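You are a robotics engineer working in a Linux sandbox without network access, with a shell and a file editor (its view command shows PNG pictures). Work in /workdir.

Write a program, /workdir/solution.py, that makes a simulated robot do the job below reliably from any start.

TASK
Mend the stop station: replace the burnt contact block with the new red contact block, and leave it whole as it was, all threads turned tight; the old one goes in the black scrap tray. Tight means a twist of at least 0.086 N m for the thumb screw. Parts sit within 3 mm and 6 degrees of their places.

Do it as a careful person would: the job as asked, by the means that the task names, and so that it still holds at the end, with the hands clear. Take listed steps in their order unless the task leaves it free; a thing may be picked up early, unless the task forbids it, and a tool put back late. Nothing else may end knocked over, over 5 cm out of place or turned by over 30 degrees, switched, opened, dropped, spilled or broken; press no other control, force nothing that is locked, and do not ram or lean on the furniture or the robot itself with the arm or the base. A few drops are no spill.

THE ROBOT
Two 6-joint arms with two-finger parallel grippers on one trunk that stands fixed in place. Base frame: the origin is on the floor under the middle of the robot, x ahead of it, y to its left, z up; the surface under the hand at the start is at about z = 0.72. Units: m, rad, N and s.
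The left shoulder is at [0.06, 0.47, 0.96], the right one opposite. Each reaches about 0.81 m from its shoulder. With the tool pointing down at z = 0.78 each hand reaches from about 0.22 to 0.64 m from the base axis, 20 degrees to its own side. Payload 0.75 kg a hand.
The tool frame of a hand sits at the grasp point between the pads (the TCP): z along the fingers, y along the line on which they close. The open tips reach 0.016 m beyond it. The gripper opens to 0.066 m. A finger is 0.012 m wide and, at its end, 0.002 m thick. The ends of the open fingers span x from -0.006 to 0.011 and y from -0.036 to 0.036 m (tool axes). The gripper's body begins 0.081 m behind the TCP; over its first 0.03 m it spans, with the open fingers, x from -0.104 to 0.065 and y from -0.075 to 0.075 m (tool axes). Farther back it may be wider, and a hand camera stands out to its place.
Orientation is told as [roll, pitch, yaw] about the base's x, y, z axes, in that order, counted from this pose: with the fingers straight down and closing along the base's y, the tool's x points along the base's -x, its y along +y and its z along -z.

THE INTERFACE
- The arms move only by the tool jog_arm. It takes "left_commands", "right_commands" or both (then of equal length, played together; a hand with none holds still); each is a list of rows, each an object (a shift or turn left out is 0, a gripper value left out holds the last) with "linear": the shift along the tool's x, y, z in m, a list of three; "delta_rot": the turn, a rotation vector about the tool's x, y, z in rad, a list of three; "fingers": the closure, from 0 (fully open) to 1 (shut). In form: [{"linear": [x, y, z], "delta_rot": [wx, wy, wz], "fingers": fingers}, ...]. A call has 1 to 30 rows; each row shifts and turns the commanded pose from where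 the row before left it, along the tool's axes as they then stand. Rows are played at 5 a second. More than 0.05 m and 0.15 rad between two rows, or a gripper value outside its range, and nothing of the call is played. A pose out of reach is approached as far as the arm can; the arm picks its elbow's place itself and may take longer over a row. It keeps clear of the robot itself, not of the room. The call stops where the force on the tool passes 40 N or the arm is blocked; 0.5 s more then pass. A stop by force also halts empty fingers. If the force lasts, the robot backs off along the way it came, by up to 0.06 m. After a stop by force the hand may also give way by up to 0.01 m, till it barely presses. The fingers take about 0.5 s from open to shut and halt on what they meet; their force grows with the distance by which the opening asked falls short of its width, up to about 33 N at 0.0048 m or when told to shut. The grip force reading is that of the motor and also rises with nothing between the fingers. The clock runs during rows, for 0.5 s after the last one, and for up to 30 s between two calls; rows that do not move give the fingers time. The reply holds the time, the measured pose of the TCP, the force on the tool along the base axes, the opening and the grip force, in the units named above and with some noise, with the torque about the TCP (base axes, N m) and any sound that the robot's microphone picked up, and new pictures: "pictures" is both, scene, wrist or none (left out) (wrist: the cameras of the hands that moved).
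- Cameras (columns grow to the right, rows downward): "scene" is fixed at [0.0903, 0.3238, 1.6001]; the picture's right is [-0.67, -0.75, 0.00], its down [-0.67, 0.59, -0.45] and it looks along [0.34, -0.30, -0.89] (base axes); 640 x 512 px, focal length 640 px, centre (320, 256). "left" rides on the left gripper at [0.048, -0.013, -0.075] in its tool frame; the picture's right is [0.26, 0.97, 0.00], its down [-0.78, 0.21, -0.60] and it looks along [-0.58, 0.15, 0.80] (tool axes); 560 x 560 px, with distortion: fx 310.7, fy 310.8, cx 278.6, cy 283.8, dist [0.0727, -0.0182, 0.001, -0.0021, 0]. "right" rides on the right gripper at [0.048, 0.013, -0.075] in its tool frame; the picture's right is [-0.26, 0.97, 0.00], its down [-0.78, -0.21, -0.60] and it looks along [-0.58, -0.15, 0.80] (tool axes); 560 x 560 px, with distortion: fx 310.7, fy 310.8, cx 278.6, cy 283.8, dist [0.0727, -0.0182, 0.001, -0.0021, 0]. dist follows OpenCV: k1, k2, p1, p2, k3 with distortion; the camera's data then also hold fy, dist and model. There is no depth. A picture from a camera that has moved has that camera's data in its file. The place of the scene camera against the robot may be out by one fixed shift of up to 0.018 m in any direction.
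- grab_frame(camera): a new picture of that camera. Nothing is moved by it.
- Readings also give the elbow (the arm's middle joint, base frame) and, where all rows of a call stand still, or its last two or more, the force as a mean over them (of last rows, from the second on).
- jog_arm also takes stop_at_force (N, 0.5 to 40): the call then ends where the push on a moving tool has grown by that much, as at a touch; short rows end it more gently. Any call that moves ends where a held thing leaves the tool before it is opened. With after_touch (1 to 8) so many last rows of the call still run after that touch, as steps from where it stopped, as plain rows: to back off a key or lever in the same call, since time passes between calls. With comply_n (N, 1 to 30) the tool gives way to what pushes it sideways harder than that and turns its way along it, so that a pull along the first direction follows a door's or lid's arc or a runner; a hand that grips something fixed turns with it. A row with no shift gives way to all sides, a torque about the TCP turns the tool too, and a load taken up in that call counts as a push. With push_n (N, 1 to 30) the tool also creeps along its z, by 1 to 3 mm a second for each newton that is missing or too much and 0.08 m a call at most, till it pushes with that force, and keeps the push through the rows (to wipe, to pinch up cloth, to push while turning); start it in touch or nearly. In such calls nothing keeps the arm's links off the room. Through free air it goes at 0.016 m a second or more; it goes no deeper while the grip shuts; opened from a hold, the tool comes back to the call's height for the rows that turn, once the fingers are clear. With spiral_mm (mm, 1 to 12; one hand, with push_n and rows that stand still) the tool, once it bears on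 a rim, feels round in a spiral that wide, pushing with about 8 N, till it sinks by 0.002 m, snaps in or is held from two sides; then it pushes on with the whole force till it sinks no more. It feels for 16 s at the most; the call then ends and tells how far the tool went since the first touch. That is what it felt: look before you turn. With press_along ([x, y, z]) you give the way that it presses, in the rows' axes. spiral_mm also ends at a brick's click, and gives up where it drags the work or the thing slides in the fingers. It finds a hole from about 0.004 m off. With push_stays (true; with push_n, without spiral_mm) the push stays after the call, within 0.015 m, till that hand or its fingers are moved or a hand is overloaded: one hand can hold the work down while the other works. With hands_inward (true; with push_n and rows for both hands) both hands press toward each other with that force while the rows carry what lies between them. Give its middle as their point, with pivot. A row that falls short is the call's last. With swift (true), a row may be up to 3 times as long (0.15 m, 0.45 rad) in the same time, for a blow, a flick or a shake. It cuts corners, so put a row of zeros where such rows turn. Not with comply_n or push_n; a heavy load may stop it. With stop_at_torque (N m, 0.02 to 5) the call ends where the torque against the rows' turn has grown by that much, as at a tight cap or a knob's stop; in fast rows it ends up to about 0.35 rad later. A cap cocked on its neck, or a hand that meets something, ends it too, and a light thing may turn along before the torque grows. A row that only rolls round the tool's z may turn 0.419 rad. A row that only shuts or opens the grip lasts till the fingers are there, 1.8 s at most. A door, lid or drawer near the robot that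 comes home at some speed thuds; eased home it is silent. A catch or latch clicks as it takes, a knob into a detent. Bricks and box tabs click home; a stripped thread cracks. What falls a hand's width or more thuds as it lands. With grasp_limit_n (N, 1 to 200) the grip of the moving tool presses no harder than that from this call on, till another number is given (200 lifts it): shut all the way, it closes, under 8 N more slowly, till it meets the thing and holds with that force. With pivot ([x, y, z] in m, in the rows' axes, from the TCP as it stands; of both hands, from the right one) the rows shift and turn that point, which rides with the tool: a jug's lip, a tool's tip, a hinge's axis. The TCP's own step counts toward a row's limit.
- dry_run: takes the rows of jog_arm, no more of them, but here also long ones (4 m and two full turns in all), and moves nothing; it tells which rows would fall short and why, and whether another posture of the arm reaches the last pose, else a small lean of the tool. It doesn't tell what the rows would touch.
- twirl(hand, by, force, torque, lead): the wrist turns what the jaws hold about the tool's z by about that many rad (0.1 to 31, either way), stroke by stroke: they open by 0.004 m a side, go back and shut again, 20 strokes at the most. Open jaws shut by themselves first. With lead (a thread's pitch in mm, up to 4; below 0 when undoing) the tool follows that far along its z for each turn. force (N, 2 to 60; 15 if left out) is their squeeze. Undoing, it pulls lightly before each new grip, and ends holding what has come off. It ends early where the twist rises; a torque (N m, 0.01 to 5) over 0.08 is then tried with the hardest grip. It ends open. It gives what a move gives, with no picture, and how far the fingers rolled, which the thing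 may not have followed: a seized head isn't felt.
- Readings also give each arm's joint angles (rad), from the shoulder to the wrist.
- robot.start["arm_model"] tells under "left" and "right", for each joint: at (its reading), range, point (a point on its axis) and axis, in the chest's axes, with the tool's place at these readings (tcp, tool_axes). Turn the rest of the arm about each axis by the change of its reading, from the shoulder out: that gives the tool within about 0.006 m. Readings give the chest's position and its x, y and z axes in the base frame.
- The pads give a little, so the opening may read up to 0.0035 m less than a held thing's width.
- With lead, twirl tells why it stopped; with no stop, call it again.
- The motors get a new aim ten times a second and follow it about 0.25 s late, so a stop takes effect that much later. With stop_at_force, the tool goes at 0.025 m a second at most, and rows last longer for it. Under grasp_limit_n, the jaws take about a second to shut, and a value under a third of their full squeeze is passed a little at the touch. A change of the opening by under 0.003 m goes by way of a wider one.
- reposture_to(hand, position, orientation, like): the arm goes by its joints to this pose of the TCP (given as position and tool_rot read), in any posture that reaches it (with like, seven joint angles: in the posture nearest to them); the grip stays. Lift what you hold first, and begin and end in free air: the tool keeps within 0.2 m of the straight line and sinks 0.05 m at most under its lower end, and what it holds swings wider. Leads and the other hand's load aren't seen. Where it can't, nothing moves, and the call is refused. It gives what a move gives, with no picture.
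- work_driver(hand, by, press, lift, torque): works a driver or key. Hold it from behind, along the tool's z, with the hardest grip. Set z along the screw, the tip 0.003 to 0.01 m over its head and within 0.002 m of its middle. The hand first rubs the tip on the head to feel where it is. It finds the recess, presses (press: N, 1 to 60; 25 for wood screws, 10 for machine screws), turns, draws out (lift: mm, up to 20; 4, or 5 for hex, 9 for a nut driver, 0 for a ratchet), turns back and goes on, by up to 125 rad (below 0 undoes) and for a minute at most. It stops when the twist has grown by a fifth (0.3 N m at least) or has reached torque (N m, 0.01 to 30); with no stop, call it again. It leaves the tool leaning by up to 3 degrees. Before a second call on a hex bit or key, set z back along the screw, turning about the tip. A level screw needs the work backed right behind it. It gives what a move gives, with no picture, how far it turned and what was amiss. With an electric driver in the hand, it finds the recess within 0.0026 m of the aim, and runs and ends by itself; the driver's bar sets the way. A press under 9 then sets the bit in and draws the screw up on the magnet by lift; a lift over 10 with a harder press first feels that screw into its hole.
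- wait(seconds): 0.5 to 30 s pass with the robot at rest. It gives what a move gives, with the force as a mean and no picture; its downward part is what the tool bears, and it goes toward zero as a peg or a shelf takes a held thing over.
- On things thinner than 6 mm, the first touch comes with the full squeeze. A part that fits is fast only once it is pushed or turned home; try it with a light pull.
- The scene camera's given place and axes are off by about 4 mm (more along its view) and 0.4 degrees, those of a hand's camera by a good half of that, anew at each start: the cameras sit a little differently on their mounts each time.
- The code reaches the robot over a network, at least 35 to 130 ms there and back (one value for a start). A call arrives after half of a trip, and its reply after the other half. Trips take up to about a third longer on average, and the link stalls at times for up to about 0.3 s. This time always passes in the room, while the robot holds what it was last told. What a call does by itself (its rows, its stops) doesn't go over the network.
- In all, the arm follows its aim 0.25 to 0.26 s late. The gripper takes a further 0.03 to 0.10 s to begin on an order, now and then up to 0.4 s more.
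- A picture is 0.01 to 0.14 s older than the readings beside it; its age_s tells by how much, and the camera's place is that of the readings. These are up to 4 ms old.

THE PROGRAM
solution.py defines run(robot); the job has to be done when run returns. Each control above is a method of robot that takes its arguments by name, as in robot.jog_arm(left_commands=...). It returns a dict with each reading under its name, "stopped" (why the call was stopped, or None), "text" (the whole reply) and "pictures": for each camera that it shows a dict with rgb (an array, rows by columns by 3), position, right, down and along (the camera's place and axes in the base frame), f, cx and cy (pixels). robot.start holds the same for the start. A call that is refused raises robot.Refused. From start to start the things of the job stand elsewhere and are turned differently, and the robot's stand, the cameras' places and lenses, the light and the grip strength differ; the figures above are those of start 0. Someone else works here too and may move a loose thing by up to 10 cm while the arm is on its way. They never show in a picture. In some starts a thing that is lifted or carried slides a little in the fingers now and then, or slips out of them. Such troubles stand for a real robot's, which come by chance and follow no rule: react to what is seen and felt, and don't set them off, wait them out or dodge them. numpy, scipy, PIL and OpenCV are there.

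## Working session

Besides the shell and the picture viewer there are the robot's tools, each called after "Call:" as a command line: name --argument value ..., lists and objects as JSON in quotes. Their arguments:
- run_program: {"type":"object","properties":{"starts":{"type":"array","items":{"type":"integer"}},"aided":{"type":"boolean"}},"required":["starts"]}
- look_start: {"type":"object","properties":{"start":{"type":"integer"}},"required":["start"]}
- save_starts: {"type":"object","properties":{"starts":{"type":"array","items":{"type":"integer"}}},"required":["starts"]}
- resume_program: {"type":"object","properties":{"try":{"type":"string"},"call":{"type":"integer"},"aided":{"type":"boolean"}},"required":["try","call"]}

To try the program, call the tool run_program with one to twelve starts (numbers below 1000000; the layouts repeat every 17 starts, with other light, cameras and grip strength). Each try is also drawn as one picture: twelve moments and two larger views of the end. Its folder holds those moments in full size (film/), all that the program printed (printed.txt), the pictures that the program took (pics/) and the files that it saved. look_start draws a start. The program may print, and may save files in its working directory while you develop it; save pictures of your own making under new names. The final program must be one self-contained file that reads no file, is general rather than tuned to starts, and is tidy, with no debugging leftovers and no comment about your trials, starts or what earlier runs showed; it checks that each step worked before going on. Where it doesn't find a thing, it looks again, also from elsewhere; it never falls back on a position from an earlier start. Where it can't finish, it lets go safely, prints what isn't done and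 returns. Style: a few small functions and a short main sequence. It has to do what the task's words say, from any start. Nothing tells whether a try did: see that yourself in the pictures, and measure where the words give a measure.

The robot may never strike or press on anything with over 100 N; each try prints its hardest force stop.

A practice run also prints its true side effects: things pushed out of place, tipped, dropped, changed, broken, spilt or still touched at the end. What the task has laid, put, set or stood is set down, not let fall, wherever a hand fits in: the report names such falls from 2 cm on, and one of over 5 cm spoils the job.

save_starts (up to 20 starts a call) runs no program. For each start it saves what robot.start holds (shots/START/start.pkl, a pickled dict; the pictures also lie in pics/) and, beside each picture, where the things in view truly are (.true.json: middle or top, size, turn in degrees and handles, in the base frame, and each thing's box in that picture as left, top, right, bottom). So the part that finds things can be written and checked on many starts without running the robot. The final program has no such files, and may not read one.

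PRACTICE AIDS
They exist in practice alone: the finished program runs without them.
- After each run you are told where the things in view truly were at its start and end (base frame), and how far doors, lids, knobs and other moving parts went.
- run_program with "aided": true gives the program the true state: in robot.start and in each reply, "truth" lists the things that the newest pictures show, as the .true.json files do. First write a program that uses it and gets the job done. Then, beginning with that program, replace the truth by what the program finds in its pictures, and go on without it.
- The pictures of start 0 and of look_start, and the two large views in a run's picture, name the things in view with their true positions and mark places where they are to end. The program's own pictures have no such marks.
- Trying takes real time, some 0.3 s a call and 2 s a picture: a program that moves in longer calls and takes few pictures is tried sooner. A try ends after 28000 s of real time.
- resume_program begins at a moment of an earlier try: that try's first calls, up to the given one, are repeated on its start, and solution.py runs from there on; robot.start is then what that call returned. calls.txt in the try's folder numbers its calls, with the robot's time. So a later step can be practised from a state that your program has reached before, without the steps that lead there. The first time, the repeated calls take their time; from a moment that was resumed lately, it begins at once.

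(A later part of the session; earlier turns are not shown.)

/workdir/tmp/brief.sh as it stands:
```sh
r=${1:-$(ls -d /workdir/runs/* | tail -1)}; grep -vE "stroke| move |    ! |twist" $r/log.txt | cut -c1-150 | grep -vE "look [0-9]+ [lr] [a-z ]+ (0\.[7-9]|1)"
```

Call:
run_program --starts '[340,341,343,344,346,348,350,351,352,353,354,356]'

```text
start 340: the program ran to its end; ended at 1733 s after 1071 calls; force stops 0; side effects: none; picture: runs/046_start340/film.png
truly, at the start (base frame, m): stop station base middle [0.372, 0.187, 0.741], turned -113.0 degrees; stop station lid middle [0.368, 0.179, 0.764], turned -113.0 degrees; red contact block middle [0.361, -0.006, 0.735], turned -170.0 degrees; red button head middle [0.387, 0.225, 0.789], turned -113.0 degrees; green button head middle [0.368, 0.179, 0.784], turned -113.0 degrees; blue button head middle [0.349, 0.133, 0.784], turned -113.0 degrees; thumb screw middle [0.381, 0.277, 0.762], turned -113.0 degrees; thumb screw middle [0.429, 0.257, 0.762], turned -113.0 degrees; thumb screw middle [0.308, 0.101, 0.762], turned -113.0 degrees; thumb screw middle [0.356, 0.081, 0.762], turned -113.0 degrees; black scrap tray top [0.459, -0.04, 0.724], turned -104.0 degrees; screw stand middle [0.42, 0.345, 0.744], turned -90.0 degrees; black scrap tray middle [0.459, -0.04, 0.732], turned -104.0 degrees; circuit board middle [0.58, 0.28, 0.729], turned -86.0 degrees; small white cup middle [0.58, 0.5, 0.759], turned -90.0 degrees; battery pack middle [0.62, 0.4, 0.731], turned -80.0 degrees
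truly, at the end (base frame, m): stop station base middle [0.356, 0.194, 0.741], turned -113.0 degrees; stop station lid middle [0.352, 0.185, 0.764], turned -113.0 degrees; red button head middle [0.372, 0.231, 0.789], turned -113.0 degrees; green button head middle [0.352, 0.185, 0.784], turned -113.0 degrees; blue button head middle [0.332, 0.14, 0.784], turned -113.0 degrees; thumb screw middle [0.366, 0.283, 0.762], turned -149.0 degrees; thumb screw middle [0.414, 0.262, 0.762], turned -152.0 degrees; thumb screw middle [0.291, 0.109, 0.762], turned -161.0 degrees; thumb screw middle [0.338, 0.088, 0.762], turned -170.0 degrees; burnt contact block middle [0.458, -0.035, 0.739], turned -142.0 degrees; black scrap tray top [0.46, -0.041, 0.724], turned -104.0 degrees; screw stand middle [0.42, 0.345, 0.744], turned -90.0 degrees; small white cup middle [0.58, 0.5, 0.759], turned -90.0 degrees; battery pack middle [0.62, 0.4, 0.731], turned -80.0 degrees; circuit board middle [0.58, 0.28, 0.729], turned -86.0 degrees
truly, parts that move: flash button slides from 0 (shut) to 4 (open) mm: -0 at the start, -0 to -0 on the way, -0 at the end; test button slides from 0 (shut) to 4 (open) mm: -0 at the start, -0 to -0 on the way, -0 at the end; tester lid clamp turns from 0 (shut) to 90 (open) degrees: 90 at the start, 90 to 90 on the way, 90 at the end; tester lid turns from 0 (shut) to 100 (open) degrees: -0 at the start, -0 to -0 on the way, -0 at the end; sprung pin bed slides from 0 (shut) to 1 (open) mm: -0 at the start, -0 to -0 on the way, -0 at the end
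Done.

start 341: the program ran to its end; ended at 1635 s after 907 calls; force stops 0; side effects: none; picture: runs/046_start341/film.png
truly, at the start (base frame, m): stop station base middle [0.351, 0.075, 0.741], turned -73.0 degrees; stop station lid middle [0.353, 0.066, 0.764], turned -73.0 degrees; red contact block middle [0.461, 0.065, 0.735], turned -133.0 degrees; red button head middle [0.339, 0.114, 0.789], turned -73.0 degrees; green button head middle [0.353, 0.066, 0.784], turned -73.0 degrees; blue button head middle [0.368, 0.018, 0.784], turned -73.0 degrees; thumb screw middle [0.301, 0.15, 0.762], turned -73.0 degrees; thumb screw middle [0.351, 0.165, 0.762], turned -73.0 degrees; thumb screw middle [0.355, -0.032, 0.762], turned -73.0 degrees; thumb screw middle [0.405, -0.017, 0.762], turned -73.0 degrees; black scrap tray top [0.41, -0.149, 0.724], turned -157.0 degrees; black scrap tray middle [0.41, -0.149, 0.732], turned -157.0 degrees; screw stand middle [0.42, 0.245, 0.744], turned -90.0 degrees; flash button middle [0.592, -0.04, 0.772], slid to -0.0 (shut 0.0, open 0.004); test button middle [0.592, 0.01, 0.772], slid to -0.0 (shut 0.0, open 0.004); circuit board middle [0.58, 0.18, 0.729], turned -86.0 degrees
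truly, at the end (base frame, m): stop station base middle [0.338, 0.074, 0.741], turned -80.0 degrees; stop station lid middle [0.34, 0.065, 0.764], turned -80.0 degrees; red button head middle [0.331, 0.114, 0.789], turned -80.0 degrees; green button head middle [0.34, 0.065, 0.784], turned -80.0 degrees; blue button head middle [0.349, 0.016, 0.784], turned -80.0 degrees; thumb screw middle [0.297, 0.154, 0.762], turned -122.0 degrees; thumb screw middle [0.348, 0.163, 0.762], turned -128.0 degrees; thumb screw middle [0.332, -0.033, 0.762], turned -118.0 degrees; thumb screw middle [0.383, -0.024, 0.762], turned -121.0 degrees; burnt contact block middle [0.41, -0.149, 0.739], turned 133.0 degrees; black scrap tray top [0.411, -0.148, 0.724], turned -157.0 degrees; screw stand middle [0.42, 0.245, 0.744], turned -90.0 degrees
truly, parts that move: flash button slides from 0 (shut) to 4 (open) mm: -0 at the start, -0 to -0 on the way, -0 at the end; test button slides from 0 (shut) to 4 (open) mm: -0 at the start, -0 to -0 on the way, -0 at the end; tester lid clamp turns from 0 (shut) to 90 (open) degrees: 90 at the start, 90 to 90 on the way, 90 at the end; tester lid turns from 0 (shut) to 100 (open) degrees: -0 at the start, -0 to -0 on the way, -0 at the end
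Done.

start 343: the program ran to its end; ended at 984 s after 498 calls; force stops 0; side effects: none; picture: runs/046_start343/film.png
truly, at the start (base frame, m): stop station base middle [0.457, 0.13, 0.741], turned -63.0 degrees; stop station lid middle [0.461, 0.122, 0.764], turned -63.0 degrees; red contact block middle [0.332, 0.207, 0.735], turned -136.0 degrees; red button head middle [0.439, 0.167, 0.789], turned -63.0 degrees; green button head middle [0.461, 0.122, 0.784], turned -63.0 degrees; blue button head middle [0.484, 0.078, 0.784], turned -63.0 degrees; thumb screw middle [0.395, 0.195, 0.762], turned -63.0 degrees; thumb screw middle [0.441, 0.219, 0.762], turned -63.0 degrees; thumb screw middle [0.481, 0.026, 0.762], turned -63.0 degrees; thumb screw middle [0.527, 0.049, 0.762], turned -63.0 degrees; black scrap tray top [0.498, -0.066, 0.724], turned -101.0 degrees; screw stand middle [0.47, 0.295, 0.744], turned -90.0 degrees; black scrap tray middle [0.498, -0.066, 0.732], turned -101.0 degrees; circuit board middle [0.63, 0.23, 0.729], turned -86.0 degrees; flash button middle [0.642, 0.01, 0.772], slid to -0.0 (shut 0.0, open 0.004); test button middle [0.642, 0.06, 0.772], slid to -0.0 (shut 0.0, open 0.004)
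truly, at the end (base frame, m): stop station base middle [0.408, 0.16, 0.741], turned -74.0 degrees; white shield plate middle [0.51, 0.429, 0.727], turned -120.0 degrees; stop station lid middle [0.405, 0.444, 0.742], turned -120.0 degrees; red contact block middle [0.332, 0.207, 0.735], turned -136.0 degrees; red contact block middle [0.401, 0.183, 0.739], turned -74.0 degrees; green contact block middle [0.411, 0.15, 0.739], turned -74.0 degrees; blue contact block middle [0.424, 0.104, 0.739], turned -74.0 degrees; green button head middle [0.405, 0.444, 0.762], turned -120.0 degrees; blue button head middle [0.38, 0.4, 0.762], turned -120.0 degrees; thumb screw middle [0.335, 0.374, 0.75], turned -126.0 degrees; thumb screw middle [0.381, 0.348, 0.75], turned -129.0 degrees; burnt contact block middle [0.35, -0.011, 0.735], turned -148.0 degrees; black scrap tray top [0.498, -0.066, 0.724], turned -101.0 degrees; screw stand middle [0.47, 0.295, 0.744], turned -90.0 degrees
truly, parts that move: flash button slides from 0 (shut) to 4 (open) mm: -0 at the start, -0 to -0 on the way, -0 at the end; test button slides from 0 (shut) to 4 (open) mm: -0 at the start, -0 to -0 on the way, -0 at the end; tester lid clamp turns from 0 (shut) to 90 (open) degrees: 90 at the start, 90 to 90 on the way, 90 at the end; tester lid turns from 0 (shut) to 100 (open) degrees: -0 at the start, -0 to -0 on the way, -0 at the end
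Trouble: the place for the burnt block is out of reach
Trouble: the place for the burnt block is out of reach
Trouble: the place for the burnt block is out of reach
Trouble: the place for the burnt block is out of reach
Trouble: the place for the burnt block is out of reach
Trouble: the place for the burnt block is out of reach
Not done: put the burnt block in the tray; fit the new block; put the plate back; put the lid back; tighten a screw; tighten a screw; tighten a screw; tighten a screw; slide the station back

start 344: the program ran to its end; ended at 1910 s after 1057 calls; force stops 0; side effects: none; picture: runs/046_start344/film.png
truly, at the start (base frame, m): stop station base middle [0.351, -0.022, 0.741], turned -138.0 degrees; stop station lid middle [0.344, -0.028, 0.764], turned -138.0 degrees; red contact block middle [0.406, 0.117, 0.735], turned 100.0 degrees; red button head middle [0.381, 0.006, 0.789], turned -138.0 degrees; green button head middle [0.344, -0.028, 0.784], turned -138.0 degrees; blue button head middle [0.307, -0.062, 0.784], turned -138.0 degrees; thumb screw middle [0.397, 0.055, 0.762], turned -138.0 degrees; thumb screw middle [0.432, 0.017, 0.762], turned -138.0 degrees; thumb screw middle [0.256, -0.073, 0.762], turned -138.0 degrees; thumb screw middle [0.291, -0.111, 0.762], turned -138.0 degrees; black scrap tray top [0.343, -0.195, 0.724], turned -81.0 degrees; screw stand middle [0.37, 0.195, 0.744], turned -90.0 degrees; black scrap tray middle [0.343, -0.195, 0.732], turned -81.0 degrees; circuit board middle [0.53, 0.13, 0.729], turned -86.0 degrees; test button middle [0.542, -0.04, 0.772], slid to -0.0 (shut 0.0, open 0.004); battery pack middle [0.57, 0.25, 0.731], turned -80.0 degrees
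truly, at the end (base frame, m): stop station base middle [0.351, -0.022, 0.741], turned -138.0 degrees; stop station lid middle [0.344, -0.028, 0.764], turned -138.0 degrees; red button head middle [0.381, 0.005, 0.789], turned -138.0 degrees; green button head middle [0.344, -0.028, 0.784], turned -138.0 degrees; blue button head middle [0.307, -0.062, 0.784], turned -138.0 degrees; thumb screw middle [0.397, 0.055, 0.762], turned 168.0 degrees; thumb screw middle [0.432, 0.016, 0.762], turned 169.0 degrees; thumb screw middle [0.256, -0.072, 0.762], turned 175.0 degrees; thumb screw middle [0.291, -0.111, 0.762], turned -173.0 degrees; burnt contact block middle [0.345, -0.194, 0.739], turned 133.0 degrees; black scrap tray top [0.343, -0.195, 0.724], turned -81.0 degrees; screw stand middle [0.37, 0.195, 0.744], turned -90.0 degrees; black scrap tray middle [0.343, -0.195, 0.732], turned -81.0 degrees; battery pack middle [0.57, 0.25, 0.731], turned -80.0 degrees
truly, parts that move: test button slides from 0 (shut) to 4 (open) mm: -0 at the start, -0 to -0 on the way, -0 at the end; flash button slides from 0 (shut) to 4 (open) mm: -0 at the start, -0 to -0 on the way, -0 at the end; tester lid clamp turns from 0 (shut) to 90 (open) degrees: 90 at the start, 90 to 90 on the way, 90 at the end
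Done.

start 346: the program ran to its end; ended at 2092 s after 1351 calls; force stops 0; side effects: none; picture: runs/046_start346/film.png
truly, at the start (base frame, m): stop station base middle [0.46, 0.212, 0.741], turned -127.0 degrees; stop station lid middle [0.455, 0.205, 0.764], turned -127.0 degrees; red contact block middle [0.384, 0.063, 0.735], turned 34.0 degrees; red button head middle [0.485, 0.245, 0.789], turned -127.0 degrees; green button head middle [0.455, 0.205, 0.784], turned -127.0 degrees; blue button head middle [0.424, 0.165, 0.784], turned -127.0 degrees; thumb screw middle [0.492, 0.296, 0.762], turned -127.0 degrees; thumb screw middle [0.533, 0.265, 0.762], turned -127.0 degrees; thumb screw middle [0.376, 0.145, 0.762], turned -127.0 degrees; thumb screw middle [0.418, 0.114, 0.762], turned -127.0 degrees; black scrap tray top [0.515, 0.029, 0.724], turned -94.0 degrees; screw stand middle [0.47, 0.395, 0.744], turned -90.0 degrees; circuit board middle [0.63, 0.33, 0.729], turned -86.0 degrees; small white cup middle [0.63, 0.55, 0.759], turned -90.0 degrees; battery pack middle [0.67, 0.45, 0.731], turned -80.0 degrees; test button middle [0.642, 0.16, 0.772], slid to -0.0 (shut 0.0, open 0.004)
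truly, at the end (base frame, m): stop station base middle [0.463, 0.21, 0.741], turned -128.0 degrees; stop station lid middle [0.457, 0.203, 0.764], turned -128.0 degrees; red button head middle [0.488, 0.243, 0.789], turned -128.0 degrees; green button head middle [0.457, 0.203, 0.784], turned -128.0 degrees; blue button head middle [0.427, 0.163, 0.784], turned -128.0 degrees; thumb screw middle [0.495, 0.294, 0.762], turned -175.0 degrees; thumb screw middle [0.536, 0.263, 0.762], turned 131.0 degrees; thumb screw middle [0.379, 0.144, 0.762], turned -162.0 degrees; thumb screw middle [0.42, 0.112, 0.762], turned -164.0 degrees; burnt contact block middle [0.516, 0.03, 0.739], turned -134.0 degrees; black scrap tray top [0.517, 0.027, 0.724], turned -94.0 degrees; screw stand middle [0.47, 0.395, 0.744], turned -90.0 degrees
truly, parts that move: test button slides from 0 (shut) to 4 (open) mm: -0 at the start, -0 to -0 on the way, -0 at the end; flash button slides from 0 (shut) to 4 (open) mm: -0 at the start, -0 to -0 on the way, -0 at the end; tester lid clamp turns from 0 (shut) to 90 (open) degrees: 90 at the start, 90 to 90 on the way, 90 at the end; tester lid turns from 0 (shut) to 100 (open) degrees: -0 at the start, -0 to -0 on the way, -0 at the end; sprung pin bed slides from 0 (shut) to 1 (open) mm: -0 at the start, -0 to -0 on the way, -0 at the end
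Trouble: the place for the lid is out of reach
Trouble: the left hand was stopped in row 8 (left hand): the held thing left the tool; the commanded pose is now the measured one
Trouble: the fingers lost the screw
Done.

start 348: the program ran to its end; ended at 1906 s after 1095 calls; force stops 0; side effects: none; picture: runs/046_start348/film.png
truly, at the start (base frame, m): stop station base middle [0.465, 0.118, 0.741], turned -109.0 degrees; stop station lid middle [0.462, 0.109, 0.764], turned -109.0 degrees; red contact block middle [0.346, -0.083, 0.735], turned 132.0 degrees; red button head middle [0.479, 0.157, 0.789], turned -109.0 degrees; green button head middle [0.462, 0.109, 0.784], turned -109.0 degrees; blue button head middle [0.446, 0.062, 0.784], turned -109.0 degrees; thumb screw middle [0.469, 0.208, 0.762], turned -109.0 degrees; thumb screw middle [0.518, 0.191, 0.762], turned -109.0 degrees; thumb screw middle [0.406, 0.028, 0.762], turned -109.0 degrees; thumb screw middle [0.455, 0.011, 0.762], turned -109.0 degrees; black scrap tray top [0.464, -0.085, 0.724], turned -74.0 degrees; screw stand middle [0.47, 0.295, 0.744], turned -90.0 degrees; black scrap tray middle [0.464, -0.085, 0.732], turned -74.0 degrees; circuit board middle [0.63, 0.23, 0.729], turned -86.0 degrees; flash button middle [0.642, 0.01, 0.772], slid to -0.0 (shut 0.0, open 0.004); small white cup middle [0.63, 0.45, 0.759], turned -90.0 degrees
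truly, at the end (base frame, m): stop station base middle [0.469, 0.116, 0.741], turned -109.0 degrees; stop station lid middle [0.466, 0.108, 0.764], turned -109.0 degrees; red button head middle [0.482, 0.155, 0.789], turned -109.0 degrees; green button head middle [0.466, 0.108, 0.784], turned -109.0 degrees; blue button head middle [0.449, 0.061, 0.784], turned -109.0 degrees; thumb screw middle [0.473, 0.206, 0.762], turned -152.0 degrees; thumb screw middle [0.522, 0.189, 0.762], turned -152.0 degrees; thumb screw middle [0.41, 0.027, 0.762], turned -143.0 degrees; thumb screw middle [0.459, 0.01, 0.762], turned -157.0 degrees; burnt contact block middle [0.466, -0.09, 0.739], turned -144.0 degrees; black scrap tray top [0.467, -0.089, 0.724], turned -74.0 degrees; screw stand middle [0.47, 0.295, 0.744], turned -90.0 degrees
truly, parts that move: flash button slides from 0 (shut) to 4 (open) mm: -0 at the start, -0 to -0 on the way, -0 at the end; tester lid clamp turns from 0 (shut) to 90 (open) degrees: 90 at the start, 90 to 90 on the way, 90 at the end; test button slides from 0 (shut) to 4 (open) mm: -0 at the start, -0 to -0 on the way, -0 at the end; tester lid turns from 0 (shut) to 100 (open) degrees: -0 at the start, -0 to -0 on the way, -0 at the end
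Done.

start 350: the program ran to its end; ended at 1955 s after 1100 calls; force stops 1, the hardest at 40 N; side effects: none; picture: runs/046_start350/film.png
truly, at the start (base frame, m): stop station base middle [0.393, 0.01, 0.741], turned -71.0 degrees; stop station lid middle [0.396, 0.001, 0.764], turned -71.0 degrees; red contact block middle [0.259, -0.221, 0.735], turned 104.0 degrees; red button head middle [0.38, 0.048, 0.789], turned -71.0 degrees; green button head middle [0.396, 0.001, 0.784], turned -71.0 degrees; blue button head middle [0.412, -0.046, 0.784], turned -71.0 degrees; thumb screw middle [0.341, 0.083, 0.762], turned -71.0 degrees; thumb screw middle [0.39, 0.099, 0.762], turned -71.0 degrees; thumb screw middle [0.402, -0.097, 0.762], turned -71.0 degrees; thumb screw middle [0.451, -0.081, 0.762], turned -71.0 degrees; black scrap tray top [0.405, -0.192, 0.724], turned -104.0 degrees; tester lid clamp middle [0.621, -0.218, 0.817], turned to 90.0 degrees (shut 0.0, open 90.0); black scrap tray middle [0.405, -0.192, 0.732], turned -104.0 degrees; flash button middle [0.542, -0.09, 0.772], slid to -0.0 (shut 0.0, open 0.004); test button middle [0.542, -0.04, 0.772], slid to -0.0 (shut 0.0, open 0.004); tester lid middle [0.678, -0.12, 0.8], turned to -0.0 degrees (shut 0.0, open 100.0)
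truly, at the end (base frame, m): stop station base middle [0.393, 0.009, 0.741], turned -71.0 degrees; stop station lid middle [0.396, 0.0, 0.764], turned -71.0 degrees; red button head middle [0.38, 0.047, 0.789], turned -71.0 degrees; green button head middle [0.396, 0.0, 0.784], turned -71.0 degrees; blue button head middle [0.412, -0.047, 0.784], turned -71.0 degrees; thumb screw middle [0.341, 0.082, 0.762], turned -110.0 degrees; thumb screw middle [0.391, 0.098, 0.762], turned -121.0 degrees; thumb screw middle [0.402, -0.098, 0.762], turned -100.0 degrees; thumb screw middle [0.451, -0.082, 0.762], turned -116.0 degrees; burnt contact block middle [0.406, -0.192, 0.739], turned 129.0 degrees; black scrap tray top [0.405, -0.192, 0.724], turned -104.0 degrees; screw stand middle [0.37, 0.195, 0.744], turned -90.0 degrees; black scrap tray middle [0.405, -0.192, 0.732], turned -104.0 degrees; tester lid clamp middle [0.621, -0.218, 0.817], turned to 90.0 degrees (shut 0.0, open 90.0); green cup nest middle [0.705, -0.615, 0.857], turned -90.0 degrees
truly, parts that move: tester lid clamp turns from 0 (shut) to 90 (open) degrees: 90 at the start, 90 to 90 on the way, 90 at the end; flash button slides from 0 (shut) to 4 (open) mm: -0 at the start, -0 to -0 on the way, -0 at the end; test button slides from 0 (shut) to 4 (open) mm: -0 at the start, -0 to -0 on the way, -0 at the end; tester lid turns from 0 (shut) to 100 (open) degrees: -0 at the start, -0 to -0 on the way, -0 at the end; sprung pin bed slides from 0 (shut) to 1 (open) mm: -0 at the start, -0 to -0 on the way, -0 at the end
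Trouble: the left hand was stopped in row 2 (left hand): the force on the tool passed its limit at 40 N (the readings are from after the stop); the commanded pose is now the measured one
Done.

start 351: the program ran to its end; ended at 1787 s after 1032 calls; force stops 0; side effects: none; picture: runs/046_start351/film.png
truly, at the start (base frame, m): stop station base middle [0.411, 0.077, 0.741], turned -101.0 degrees; stop station lid middle [0.41, 0.068, 0.764], turned -101.0 degrees; red contact block middle [0.387, -0.097, 0.735], turned -68.0 degrees; red button head middle [0.419, 0.117, 0.789], turned -101.0 degrees; green button head middle [0.41, 0.068, 0.784], turned -101.0 degrees; blue button head middle [0.4, 0.019, 0.784], turned -101.0 degrees; thumb screw middle [0.402, 0.166, 0.762], turned -101.0 degrees; thumb screw middle [0.453, 0.156, 0.762], turned -101.0 degrees; thumb screw middle [0.366, -0.02, 0.762], turned -101.0 degrees; thumb screw middle [0.417, -0.03, 0.762], turned -101.0 degrees; black scrap tray top [0.48, -0.125, 0.724], turned 79.0 degrees; screw stand middle [0.47, 0.245, 0.744], turned -90.0 degrees; black scrap tray middle [0.48, -0.125, 0.732], turned 79.0 degrees; circuit board middle [0.63, 0.18, 0.729], turned -86.0 degrees; flash button middle [0.642, -0.04, 0.772], slid to -0.0 (shut 0.0, open 0.004); test button middle [0.642, 0.01, 0.772], slid to -0.0 (shut 0.0, open 0.004)
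truly, at the end (base frame, m): stop station base middle [0.411, 0.077, 0.741], turned -101.0 degrees; stop station lid middle [0.409, 0.068, 0.764], turned -101.0 degrees; red button head middle [0.418, 0.117, 0.789], turned -101.0 degrees; green button head middle [0.409, 0.068, 0.784], turned -101.0 degrees; blue button head middle [0.4, 0.019, 0.784], turned -101.0 degrees; thumb screw middle [0.401, 0.167, 0.762], turned -146.0 degrees; thumb screw middle [0.452, 0.157, 0.762], turned -142.0 degrees; thumb screw middle [0.365, -0.02, 0.762], turned -162.0 degrees; thumb screw middle [0.416, -0.03, 0.762], turned -131.0 degrees; burnt contact block middle [0.483, -0.123, 0.739], turned 128.0 degrees; black scrap tray top [0.48, -0.125, 0.724], turned 79.0 degrees; screw stand middle [0.47, 0.245, 0.744], turned -90.0 degrees
truly, parts that move: flash button slides from 0 (shut) to 4 (open) mm: -0 at the start, -0 to -0 on the way, -0 at the end; test button slides from 0 (shut) to 4 (open) mm: -0 at the start, -0 to -0 on the way, -0 at the end; tester lid clamp turns from 0 (shut) to 90 (open) degrees: 90 at the start, 90 to 90 on the way, 90 at the end; tester lid turns from 0 (shut) to 100 (open) degrees: -0 at the start, -0 to -0 on the way, -0 at the end; sprung pin bed slides from 0 (shut) to 1 (open) mm: -0 at the start, -0 to -0 on the way, -0 at the end
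Done.

start 352: the program ran to its end; ended at 1735 s after 1013 calls; force stops 0; side effects: none; picture: runs/046_start352/film.png
truly, at the start (base frame, m): stop station base middle [0.394, 0.137, 0.741], turned -107.0 degrees; stop station lid middle [0.391, 0.129, 0.764], turned -107.0 degrees; red contact block middle [0.36, -0.038, 0.735], turned 74.0 degrees; red button head middle [0.406, 0.177, 0.789], turned -107.0 degrees; green button head middle [0.391, 0.129, 0.784], turned -107.0 degrees; blue button head middle [0.376, 0.081, 0.784], turned -107.0 degrees; thumb screw middle [0.395, 0.227, 0.762], turned -107.0 degrees; thumb screw middle [0.444, 0.212, 0.762], turned -107.0 degrees; thumb screw middle [0.338, 0.046, 0.762], turned -107.0 degrees; thumb screw middle [0.388, 0.03, 0.762], turned -107.0 degrees; black scrap tray top [0.461, -0.104, 0.724], turned -112.0 degrees; black scrap tray middle [0.461, -0.104, 0.732], turned -112.0 degrees; screw stand middle [0.42, 0.295, 0.744], turned -90.0 degrees; flash button middle [0.592, 0.01, 0.772], slid to -0.0 (shut 0.0, open 0.004); tester lid clamp middle [0.671, -0.118, 0.817], turned to 90.0 degrees (shut 0.0, open 90.0); test button middle [0.592, 0.06, 0.772], slid to -0.0 (shut 0.0, open 0.004)
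truly, at the end (base frame, m): stop station base middle [0.395, 0.137, 0.741], turned -107.0 degrees; stop station lid middle [0.392, 0.128, 0.764], turned -107.0 degrees; red button head middle [0.407, 0.176, 0.789], turned -107.0 degrees; green button head middle [0.392, 0.128, 0.784], turned -107.0 degrees; blue button head middle [0.377, 0.081, 0.784], turned -107.0 degrees; thumb screw middle [0.396, 0.227, 0.762], turned -153.0 degrees; thumb screw middle [0.445, 0.212, 0.762], turned -152.0 degrees; thumb screw middle [0.339, 0.046, 0.762], turned -149.0 degrees; thumb screw middle [0.388, 0.03, 0.762], turned -146.0 degrees; burnt contact block middle [0.462, -0.105, 0.739], turned 132.0 degrees; black scrap tray top [0.461, -0.104, 0.724], turned -112.0 degrees; screw stand middle [0.42, 0.295, 0.744], turned -90.0 degrees
truly, parts that move: flash button slides from 0 (shut) to 4 (open) mm: -0 at the start, -0 to -0 on the way, -0 at the end; tester lid clamp turns from 0 (shut) to 90 (open) degrees: 90 at the start, 90 to 90 on the way, 90 at the end; test button slides from 0 (shut) to 4 (open) mm: -0 at the start, -0 to -0 on the way, -0 at the end; tester lid turns from 0 (shut) to 100 (open) degrees: -0 at the start, -0 to -0 on the way, -0 at the end; sprung pin bed slides from 0 (shut) to 1 (open) mm: -0 at the start, -0 to -0 on the way, -0 at the end
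Trouble: the plate jams on its way in
Done.

start 353: the program ran to its end; ended at 1616 s after 940 calls; force stops 0; side effects: none; picture: runs/046_start353/film.png
truly, at the start (base frame, m): stop station base middle [0.387, 0.124, 0.741], turned -93.0 degrees; stop station lid middle [0.386, 0.115, 0.764], turned -93.0 degrees; red contact block middle [0.47, 0.155, 0.735], turned 115.0 degrees; red button head middle [0.389, 0.165, 0.789], turned -93.0 degrees; green button head middle [0.386, 0.115, 0.784], turned -93.0 degrees; blue button head middle [0.383, 0.065, 0.784], turned -93.0 degrees; thumb screw middle [0.366, 0.211, 0.762], turned -93.0 degrees; thumb screw middle [0.418, 0.208, 0.762], turned -93.0 degrees; thumb screw middle [0.355, 0.022, 0.762], turned -93.0 degrees; thumb screw middle [0.407, 0.019, 0.762], turned -93.0 degrees; black scrap tray top [0.512, -0.026, 0.724], turned -50.0 degrees; screw stand middle [0.47, 0.345, 0.744], turned -90.0 degrees; black scrap tray middle [0.512, -0.026, 0.732], turned -50.0 degrees; circuit board middle [0.63, 0.28, 0.729], turned -86.0 degrees; test button middle [0.642, 0.11, 0.772], slid to -0.0 (shut 0.0, open 0.004); flash button middle [0.642, 0.06, 0.772], slid to -0.0 (shut 0.0, open 0.004)
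truly, at the end (base frame, m): stop station base middle [0.389, 0.123, 0.741], turned -93.0 degrees; stop station lid middle [0.389, 0.114, 0.764], turned -93.0 degrees; red button head middle [0.392, 0.164, 0.789], turned -93.0 degrees; green button head middle [0.389, 0.114, 0.784], turned -93.0 degrees; blue button head middle [0.386, 0.064, 0.784], turned -93.0 degrees; thumb screw middle [0.368, 0.21, 0.762], turned -139.0 degrees; thumb screw middle [0.42, 0.207, 0.762], turned -132.0 degrees; thumb screw middle [0.357, 0.02, 0.762], turned -127.0 degrees; thumb screw middle [0.409, 0.018, 0.762], turned -154.0 degrees; burnt contact block middle [0.511, -0.028, 0.739], turned -137.0 degrees; black scrap tray top [0.514, -0.029, 0.724], turned -50.0 degrees; screw stand middle [0.47, 0.345, 0.744], turned -90.0 degrees
truly, parts that move: test button slides from 0 (shut) to 4 (open) mm: -0 at the start, -0 to -0 on the way, -0 at the end; flash button slides from 0 (shut) to 4 (open) mm: -0 at the start, -0 to -0 on the way, -0 at the end; tester lid clamp turns from 0 (shut) to 90 (open) degrees: 90 at the start, 90 to 90 on the way, 90 at the end
Trouble: the new block jams on its way in
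Done.

start 354: the program ran to its end; ended at 1747 s after 1003 calls; force stops 0; side effects: none; picture: runs/046_start354/film.png
truly, at the start (base frame, m): stop station base middle [0.364, 0.076, 0.741], turned -91.0 degrees; stop station lid middle [0.364, 0.067, 0.764], turned -91.0 degrees; red contact block middle [0.492, 0.199, 0.735], turned 73.0 degrees; red button head middle [0.364, 0.117, 0.789], turned -91.0 degrees; green button head middle [0.364, 0.067, 0.784], turned -91.0 degrees; blue button head middle [0.363, 0.017, 0.784], turned -91.0 degrees; thumb screw middle [0.339, 0.163, 0.762], turned -91.0 degrees; thumb screw middle [0.391, 0.162, 0.762], turned -91.0 degrees; thumb screw middle [0.336, -0.027, 0.762], turned -91.0 degrees; thumb screw middle [0.388, -0.028, 0.762], turned -91.0 degrees; black scrap tray top [0.488, -0.047, 0.724], turned -124.0 degrees; screw stand middle [0.47, 0.295, 0.744], turned -90.0 degrees; black scrap tray middle [0.488, -0.047, 0.732], turned -124.0 degrees; test button middle [0.642, 0.06, 0.772], slid to -0.0 (shut 0.0, open 0.004); circuit board middle [0.63, 0.23, 0.729], turned -86.0 degrees; flash button middle [0.642, 0.01, 0.772], slid to -0.0 (shut 0.0, open 0.004)
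truly, at the end (base frame, m): stop station base middle [0.364, 0.076, 0.741], turned -91.0 degrees; stop station lid middle [0.363, 0.067, 0.764], turned -91.0 degrees; red button head middle [0.364, 0.117, 0.789], turned -91.0 degrees; green button head middle [0.363, 0.067, 0.784], turned -91.0 degrees; blue button head middle [0.363, 0.017, 0.784], turned -91.0 degrees; thumb screw middle [0.339, 0.162, 0.762], turned -136.0 degrees; thumb screw middle [0.391, 0.162, 0.762], turned -136.0 degrees; thumb screw middle [0.336, -0.028, 0.762], turned -131.0 degrees; thumb screw middle [0.388, -0.028, 0.762], turned -128.0 degrees; burnt contact block middle [0.489, -0.048, 0.739], turned -139.0 degrees; black scrap tray top [0.49, -0.05, 0.724], turned -124.0 degrees; screw stand middle [0.47, 0.295, 0.744], turned -90.0 degrees; small white cup middle [0.63, 0.45, 0.759], turned -90.0 degrees
truly, parts that move: test button slides from 0 (shut) to 4 (open) mm: -0 at the start, -0 to -0 on the way, -0 at the end; flash button slides from 0 (shut) to 4 (open) mm: -0 at the start, -0 to -0 on the way, -0 at the end; tester lid clamp turns from 0 (shut) to 90 (open) degrees: 90 at the start, 90 to 90 on the way, 90 at the end
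Done.

start 356: the program ran to its end; ended at 1823 s after 1015 calls; force stops 0; side effects: none; picture: runs/046_start356/film.png
truly, at the start (base frame, m): stop station base middle [0.407, 0.041, 0.741], turned -97.0 degrees; stop station lid middle [0.406, 0.032, 0.764], turned -97.0 degrees; red contact block middle [0.319, -0.095, 0.735], turned -65.0 degrees; red button head middle [0.412, 0.081, 0.789], turned -97.0 degrees; green button head middle [0.406, 0.032, 0.784], turned -97.0 degrees; blue button head middle [0.399, -0.018, 0.784], turned -97.0 degrees; thumb screw middle [0.392, 0.129, 0.762], turned -97.0 degrees; thumb screw middle [0.444, 0.123, 0.762], turned -97.0 degrees; thumb screw middle [0.368, -0.059, 0.762], turned -97.0 degrees; thumb screw middle [0.419, -0.066, 0.762], turned -97.0 degrees; black scrap tray top [0.406, -0.185, 0.724], turned -97.0 degrees; black scrap tray middle [0.406, -0.185, 0.732], turned -97.0 degrees; flash button middle [0.592, -0.09, 0.772], slid to -0.0 (shut 0.0, open 0.004); screw stand middle [0.42, 0.195, 0.744], turned -90.0 degrees; tester lid clamp middle [0.671, -0.218, 0.817], turned to 90.0 degrees (shut 0.0, open 90.0); tester lid middle [0.728, -0.12, 0.8], turned to -0.0 degrees (shut 0.0, open 100.0)
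truly, at the end (base frame, m): stop station base middle [0.408, 0.039, 0.741], turned -98.0 degrees; stop station lid middle [0.406, 0.03, 0.764], turned -98.0 degrees; red button head middle [0.413, 0.079, 0.789], turned -98.0 degrees; green button head middle [0.406, 0.03, 0.784], turned -98.0 degrees; blue button head middle [0.4, -0.02, 0.784], turned -98.0 degrees; thumb screw middle [0.394, 0.128, 0.762], turned -142.0 degrees; thumb screw middle [0.445, 0.12, 0.762], turned -141.0 degrees; thumb screw middle [0.368, -0.061, 0.762], turned -133.0 degrees; thumb screw middle [0.419, -0.068, 0.762], turned -139.0 degrees; burnt contact block middle [0.405, -0.185, 0.739], turned 129.0 degrees; black scrap tray top [0.407, -0.185, 0.724], turned -97.0 degrees; screw stand middle [0.42, 0.195, 0.744], turned -90.0 degrees; black scrap tray middle [0.407, -0.185, 0.732], turned -97.0 degrees
truly, parts that move: flash button slides from 0 (shut) to 4 (open) mm: -0 at the start, -0 to -0 on the way, -0 at the end; tester lid clamp turns from 0 (shut) to 90 (open) degrees: 90 at the start, 90 to 90 on the way, 90 at the end; tester lid turns from 0 (shut) to 100 (open) degrees: -0 at the start, -0 to -0 on the way, -0 at the end; test button slides from 0 (shut) to 4 (open) mm: -0 at the start, -0 to -0 on the way, -0 at the end
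Done.
```

```bash
cd /workdir; ls; ls runs | tail -20; wc -l dev/*.py; sh tmp/brief.sh runs/046_start343 | tail -60
```

```text
dev
dev_v1
dev_v2
dev_v3
log.txt
mk.sh
pics
runs
shots
solution.py
start0
tmp
038_start270
039_start268
040_start268
041_start268
042_start268
043_start268
044_start268
045_start268
046_start340
046_start341
046_start343
046_start344
046_start346
046_start348
046_start350
046_start351
046_start352
046_start353
046_start354
046_start356
   90 dev/a_geom.py
  266 dev/b_vis.py
  210 dev/c_arm.py
   19 dev/crop.py
  238 dev/d_find.py
  119 dev/dbg.py
  237 dev/e_hand.py
  370 dev/f_job.py
   24 dev/geo.py
   11 dev/mont.py
    9 dev/show.py
   17 dev/x_dry.py
   23 dev/x_fr.py
   21 dev/x_tw.py
 1654 total
  58.9   fit_joints 7 [-1.1 -0.2  0.1  2.3  2.5 -0.5] [ 0.8 -0.1  0.1 -2.   1.7 -0.1]
  63.0   true_mount 0.94 [0.  0.  0.1]
  63.0   spot 7 lid 0.9941879470387144 (array([0.454, 0.122, 0.72 ]), -63) 
  63.0   fit_joints 8 [-1.2 -0.2  0.1  2.3  2.5 -0.5] [ 0.7 -0.   0.1 -2.   1.6 -0.3]
  66.5   true_mount 0.92 [-0.   0.   0.1]
  66.5   spot 8 lid 0.969314627447877 (array([0.454, 0.123, 0.721]), -63) 
  66.5   fit_joints 9 [-1.3 -0.2  0.1  2.3  2.5 -0.5] [ 0.7  0.   0.1 -1.9  1.6 -0.4]
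  69.3   true_mount 0.83 [ 0.1  0.  -0.1]
  69.3   spot 9 lid 0.961516393392584 (array([0.455, 0.123, 0.72 ]), -63) 
  69.3   fit_joints 10 [-1.3 -0.2  0.1  2.3  2.5 -0.5] [ 0.7  0.   0.  -1.9  1.6 -0.3]
  69.3 STEP 1 find_things [] real 73 cpu 12
  86.3   spot scene new block 0.889847911952143 (array([0.331, 0.205, 0.718]), 45) 
  93.0   spot 10 new block 0.9870211185931896 (array([0.325, 0.206, 0.72 ]), 45) 
  95.6   spot scene tray 1.0 (array([ 0.501, -0.073,  0.709]), 79) 
 104.0   spot 11 tray 0.9629629629629629 (array([ 0.493, -0.067,  0.72 ]), 80) 
 104.0 STEP 2 draw_station_near [] real 102 cpu 17
 132.1   cheapest station [0.416 0.148] -75 cost 0.057 of 205
 158.0   grasp left lid gap 29.6 off [-0.5 -0.6  0.1 -0.1  0.2 -0.4] lean 0
 171.9 STEP 3 undo [(-95, -26)] real 173 cpu 19
 177.9   screw_rise 0.0 view 21
 285.0   screw_rise 5.0 view 30
 285.0 STEP 4 undo [(-95, 26)] real 284 cpu 20
 292.2   screw_rise -0.25 view 31
 397.9   screw_rise 4.75 view 40
 397.9 STEP 5 undo [(95, 26)] real 397 cpu 22
 406.7   screw_rise 0.5 view 41
 551.8   screw_rise 5.25 view 50
 551.8 STEP 6 undo [(95, -26)] real 535 cpu 23
 566.3   screw_rise 0.5 view 51
 689.2   screw_rise 5.0 view 60
 689.2 STEP 7 survey [] real 674 cpu 25
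 716.3 STEP 8 take_lid_off [] real 696 cpu 25
 742.6   grasp left lid gap 29.7 off [-0.6  0.1 -0.1  0.1  0.   0.3] lean 0
 747.5   held 69 l lid 0.78 [ 1.2  0.1 -0.1  0.   1.2 -0. ] gap 29.7 
 747.5   cheapest lid [0.396 0.444] -119 cost 0.310 of 3257
 752.6   gone False 0.32
 759.9   press left 4 [-0.9 -0.  -1.2 -0.   0.2 -0.2] [-3.3, 0.9, 7.7] z -23.2
 763.9 STEP 9 lay_aside ['plate'] real 745 cpu 26
 786.7   grasp left plate gap 55.2 off [-0.6 -0.1  0.2  0.3  0.1 -0.5] lean 0
 791.1   held 74 l plate 1.00 [-0.4  0.7 -0.1 -0.  -0.1  0.2] gap 55.2 
 791.1   cheapest plate [0.504 0.432] -119 cost 0.393 of 566
 803.0   press left 4 [ 0.2  0.  -0.3  0.  -0.   0. ] [-4.0, 1.5, 8.0] z -34.4
 807.0 STEP 10 find_burnt_seat [] real 780 cpu 27
 814.0 STEP 11 pull_burnt [] real 786 cpu 28
 814.0   leaning_in [ 0.88  1.07  0.93  0.67  0.69 -0.3 ]
 858.3   press right 8 [ 0.3  0.3 -0.3  0.2  0.2 -0.2] [-3.1, -6.1, 10.3] z 49.9
 876.5   grasp left burnt block gap 12.6 off [-0.7 -0.6 -0.2  0.   0.2  0.3] lean 0
 883.4   held 83 l burnt block 0.87 [ 0.1  0.7 -0.5  0.1 -2.2 -0.3] gap 12.6 
 883.4 STEP 12 scrap_burnt [] real 842 cpu 31
 907.2   held 84 l burnt block 0.89 kept gap 12.6 
 907.2 TROUBLE the place for the burnt block is out of reach | gaps (0.0126, 0.0)
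 913.4 TROUBLE the place for the burnt block is out of reach | gaps (0.0126, 0.0)
 917.8 TROUBLE the place for the burnt block is out of reach | gaps (0.0126, 0.0)
 922.9 TROUBLE the place for the burnt block is out of reach | gaps (0.0126, 0.0)
 925.9 TROUBLE the place for the burnt block is out of reach | gaps (0.0126, 0.0)
 931.1 TROUBLE the place for the burnt block is out of reach | gaps (0.0126, 0.0)
 931.1 STEP 13 leave [] real 881 cpu 33
 940.4   cheapest burnt block [ 0.344 -0.012] 32 cost 0.840 of 379
 958.6   press left 4 [ 0.2 -0.4  0.1 -0.1 -0.  -0.1] [-6.5, 11.5, 7.5] z 2.1
 983.5 END real 917 cpu 33
```

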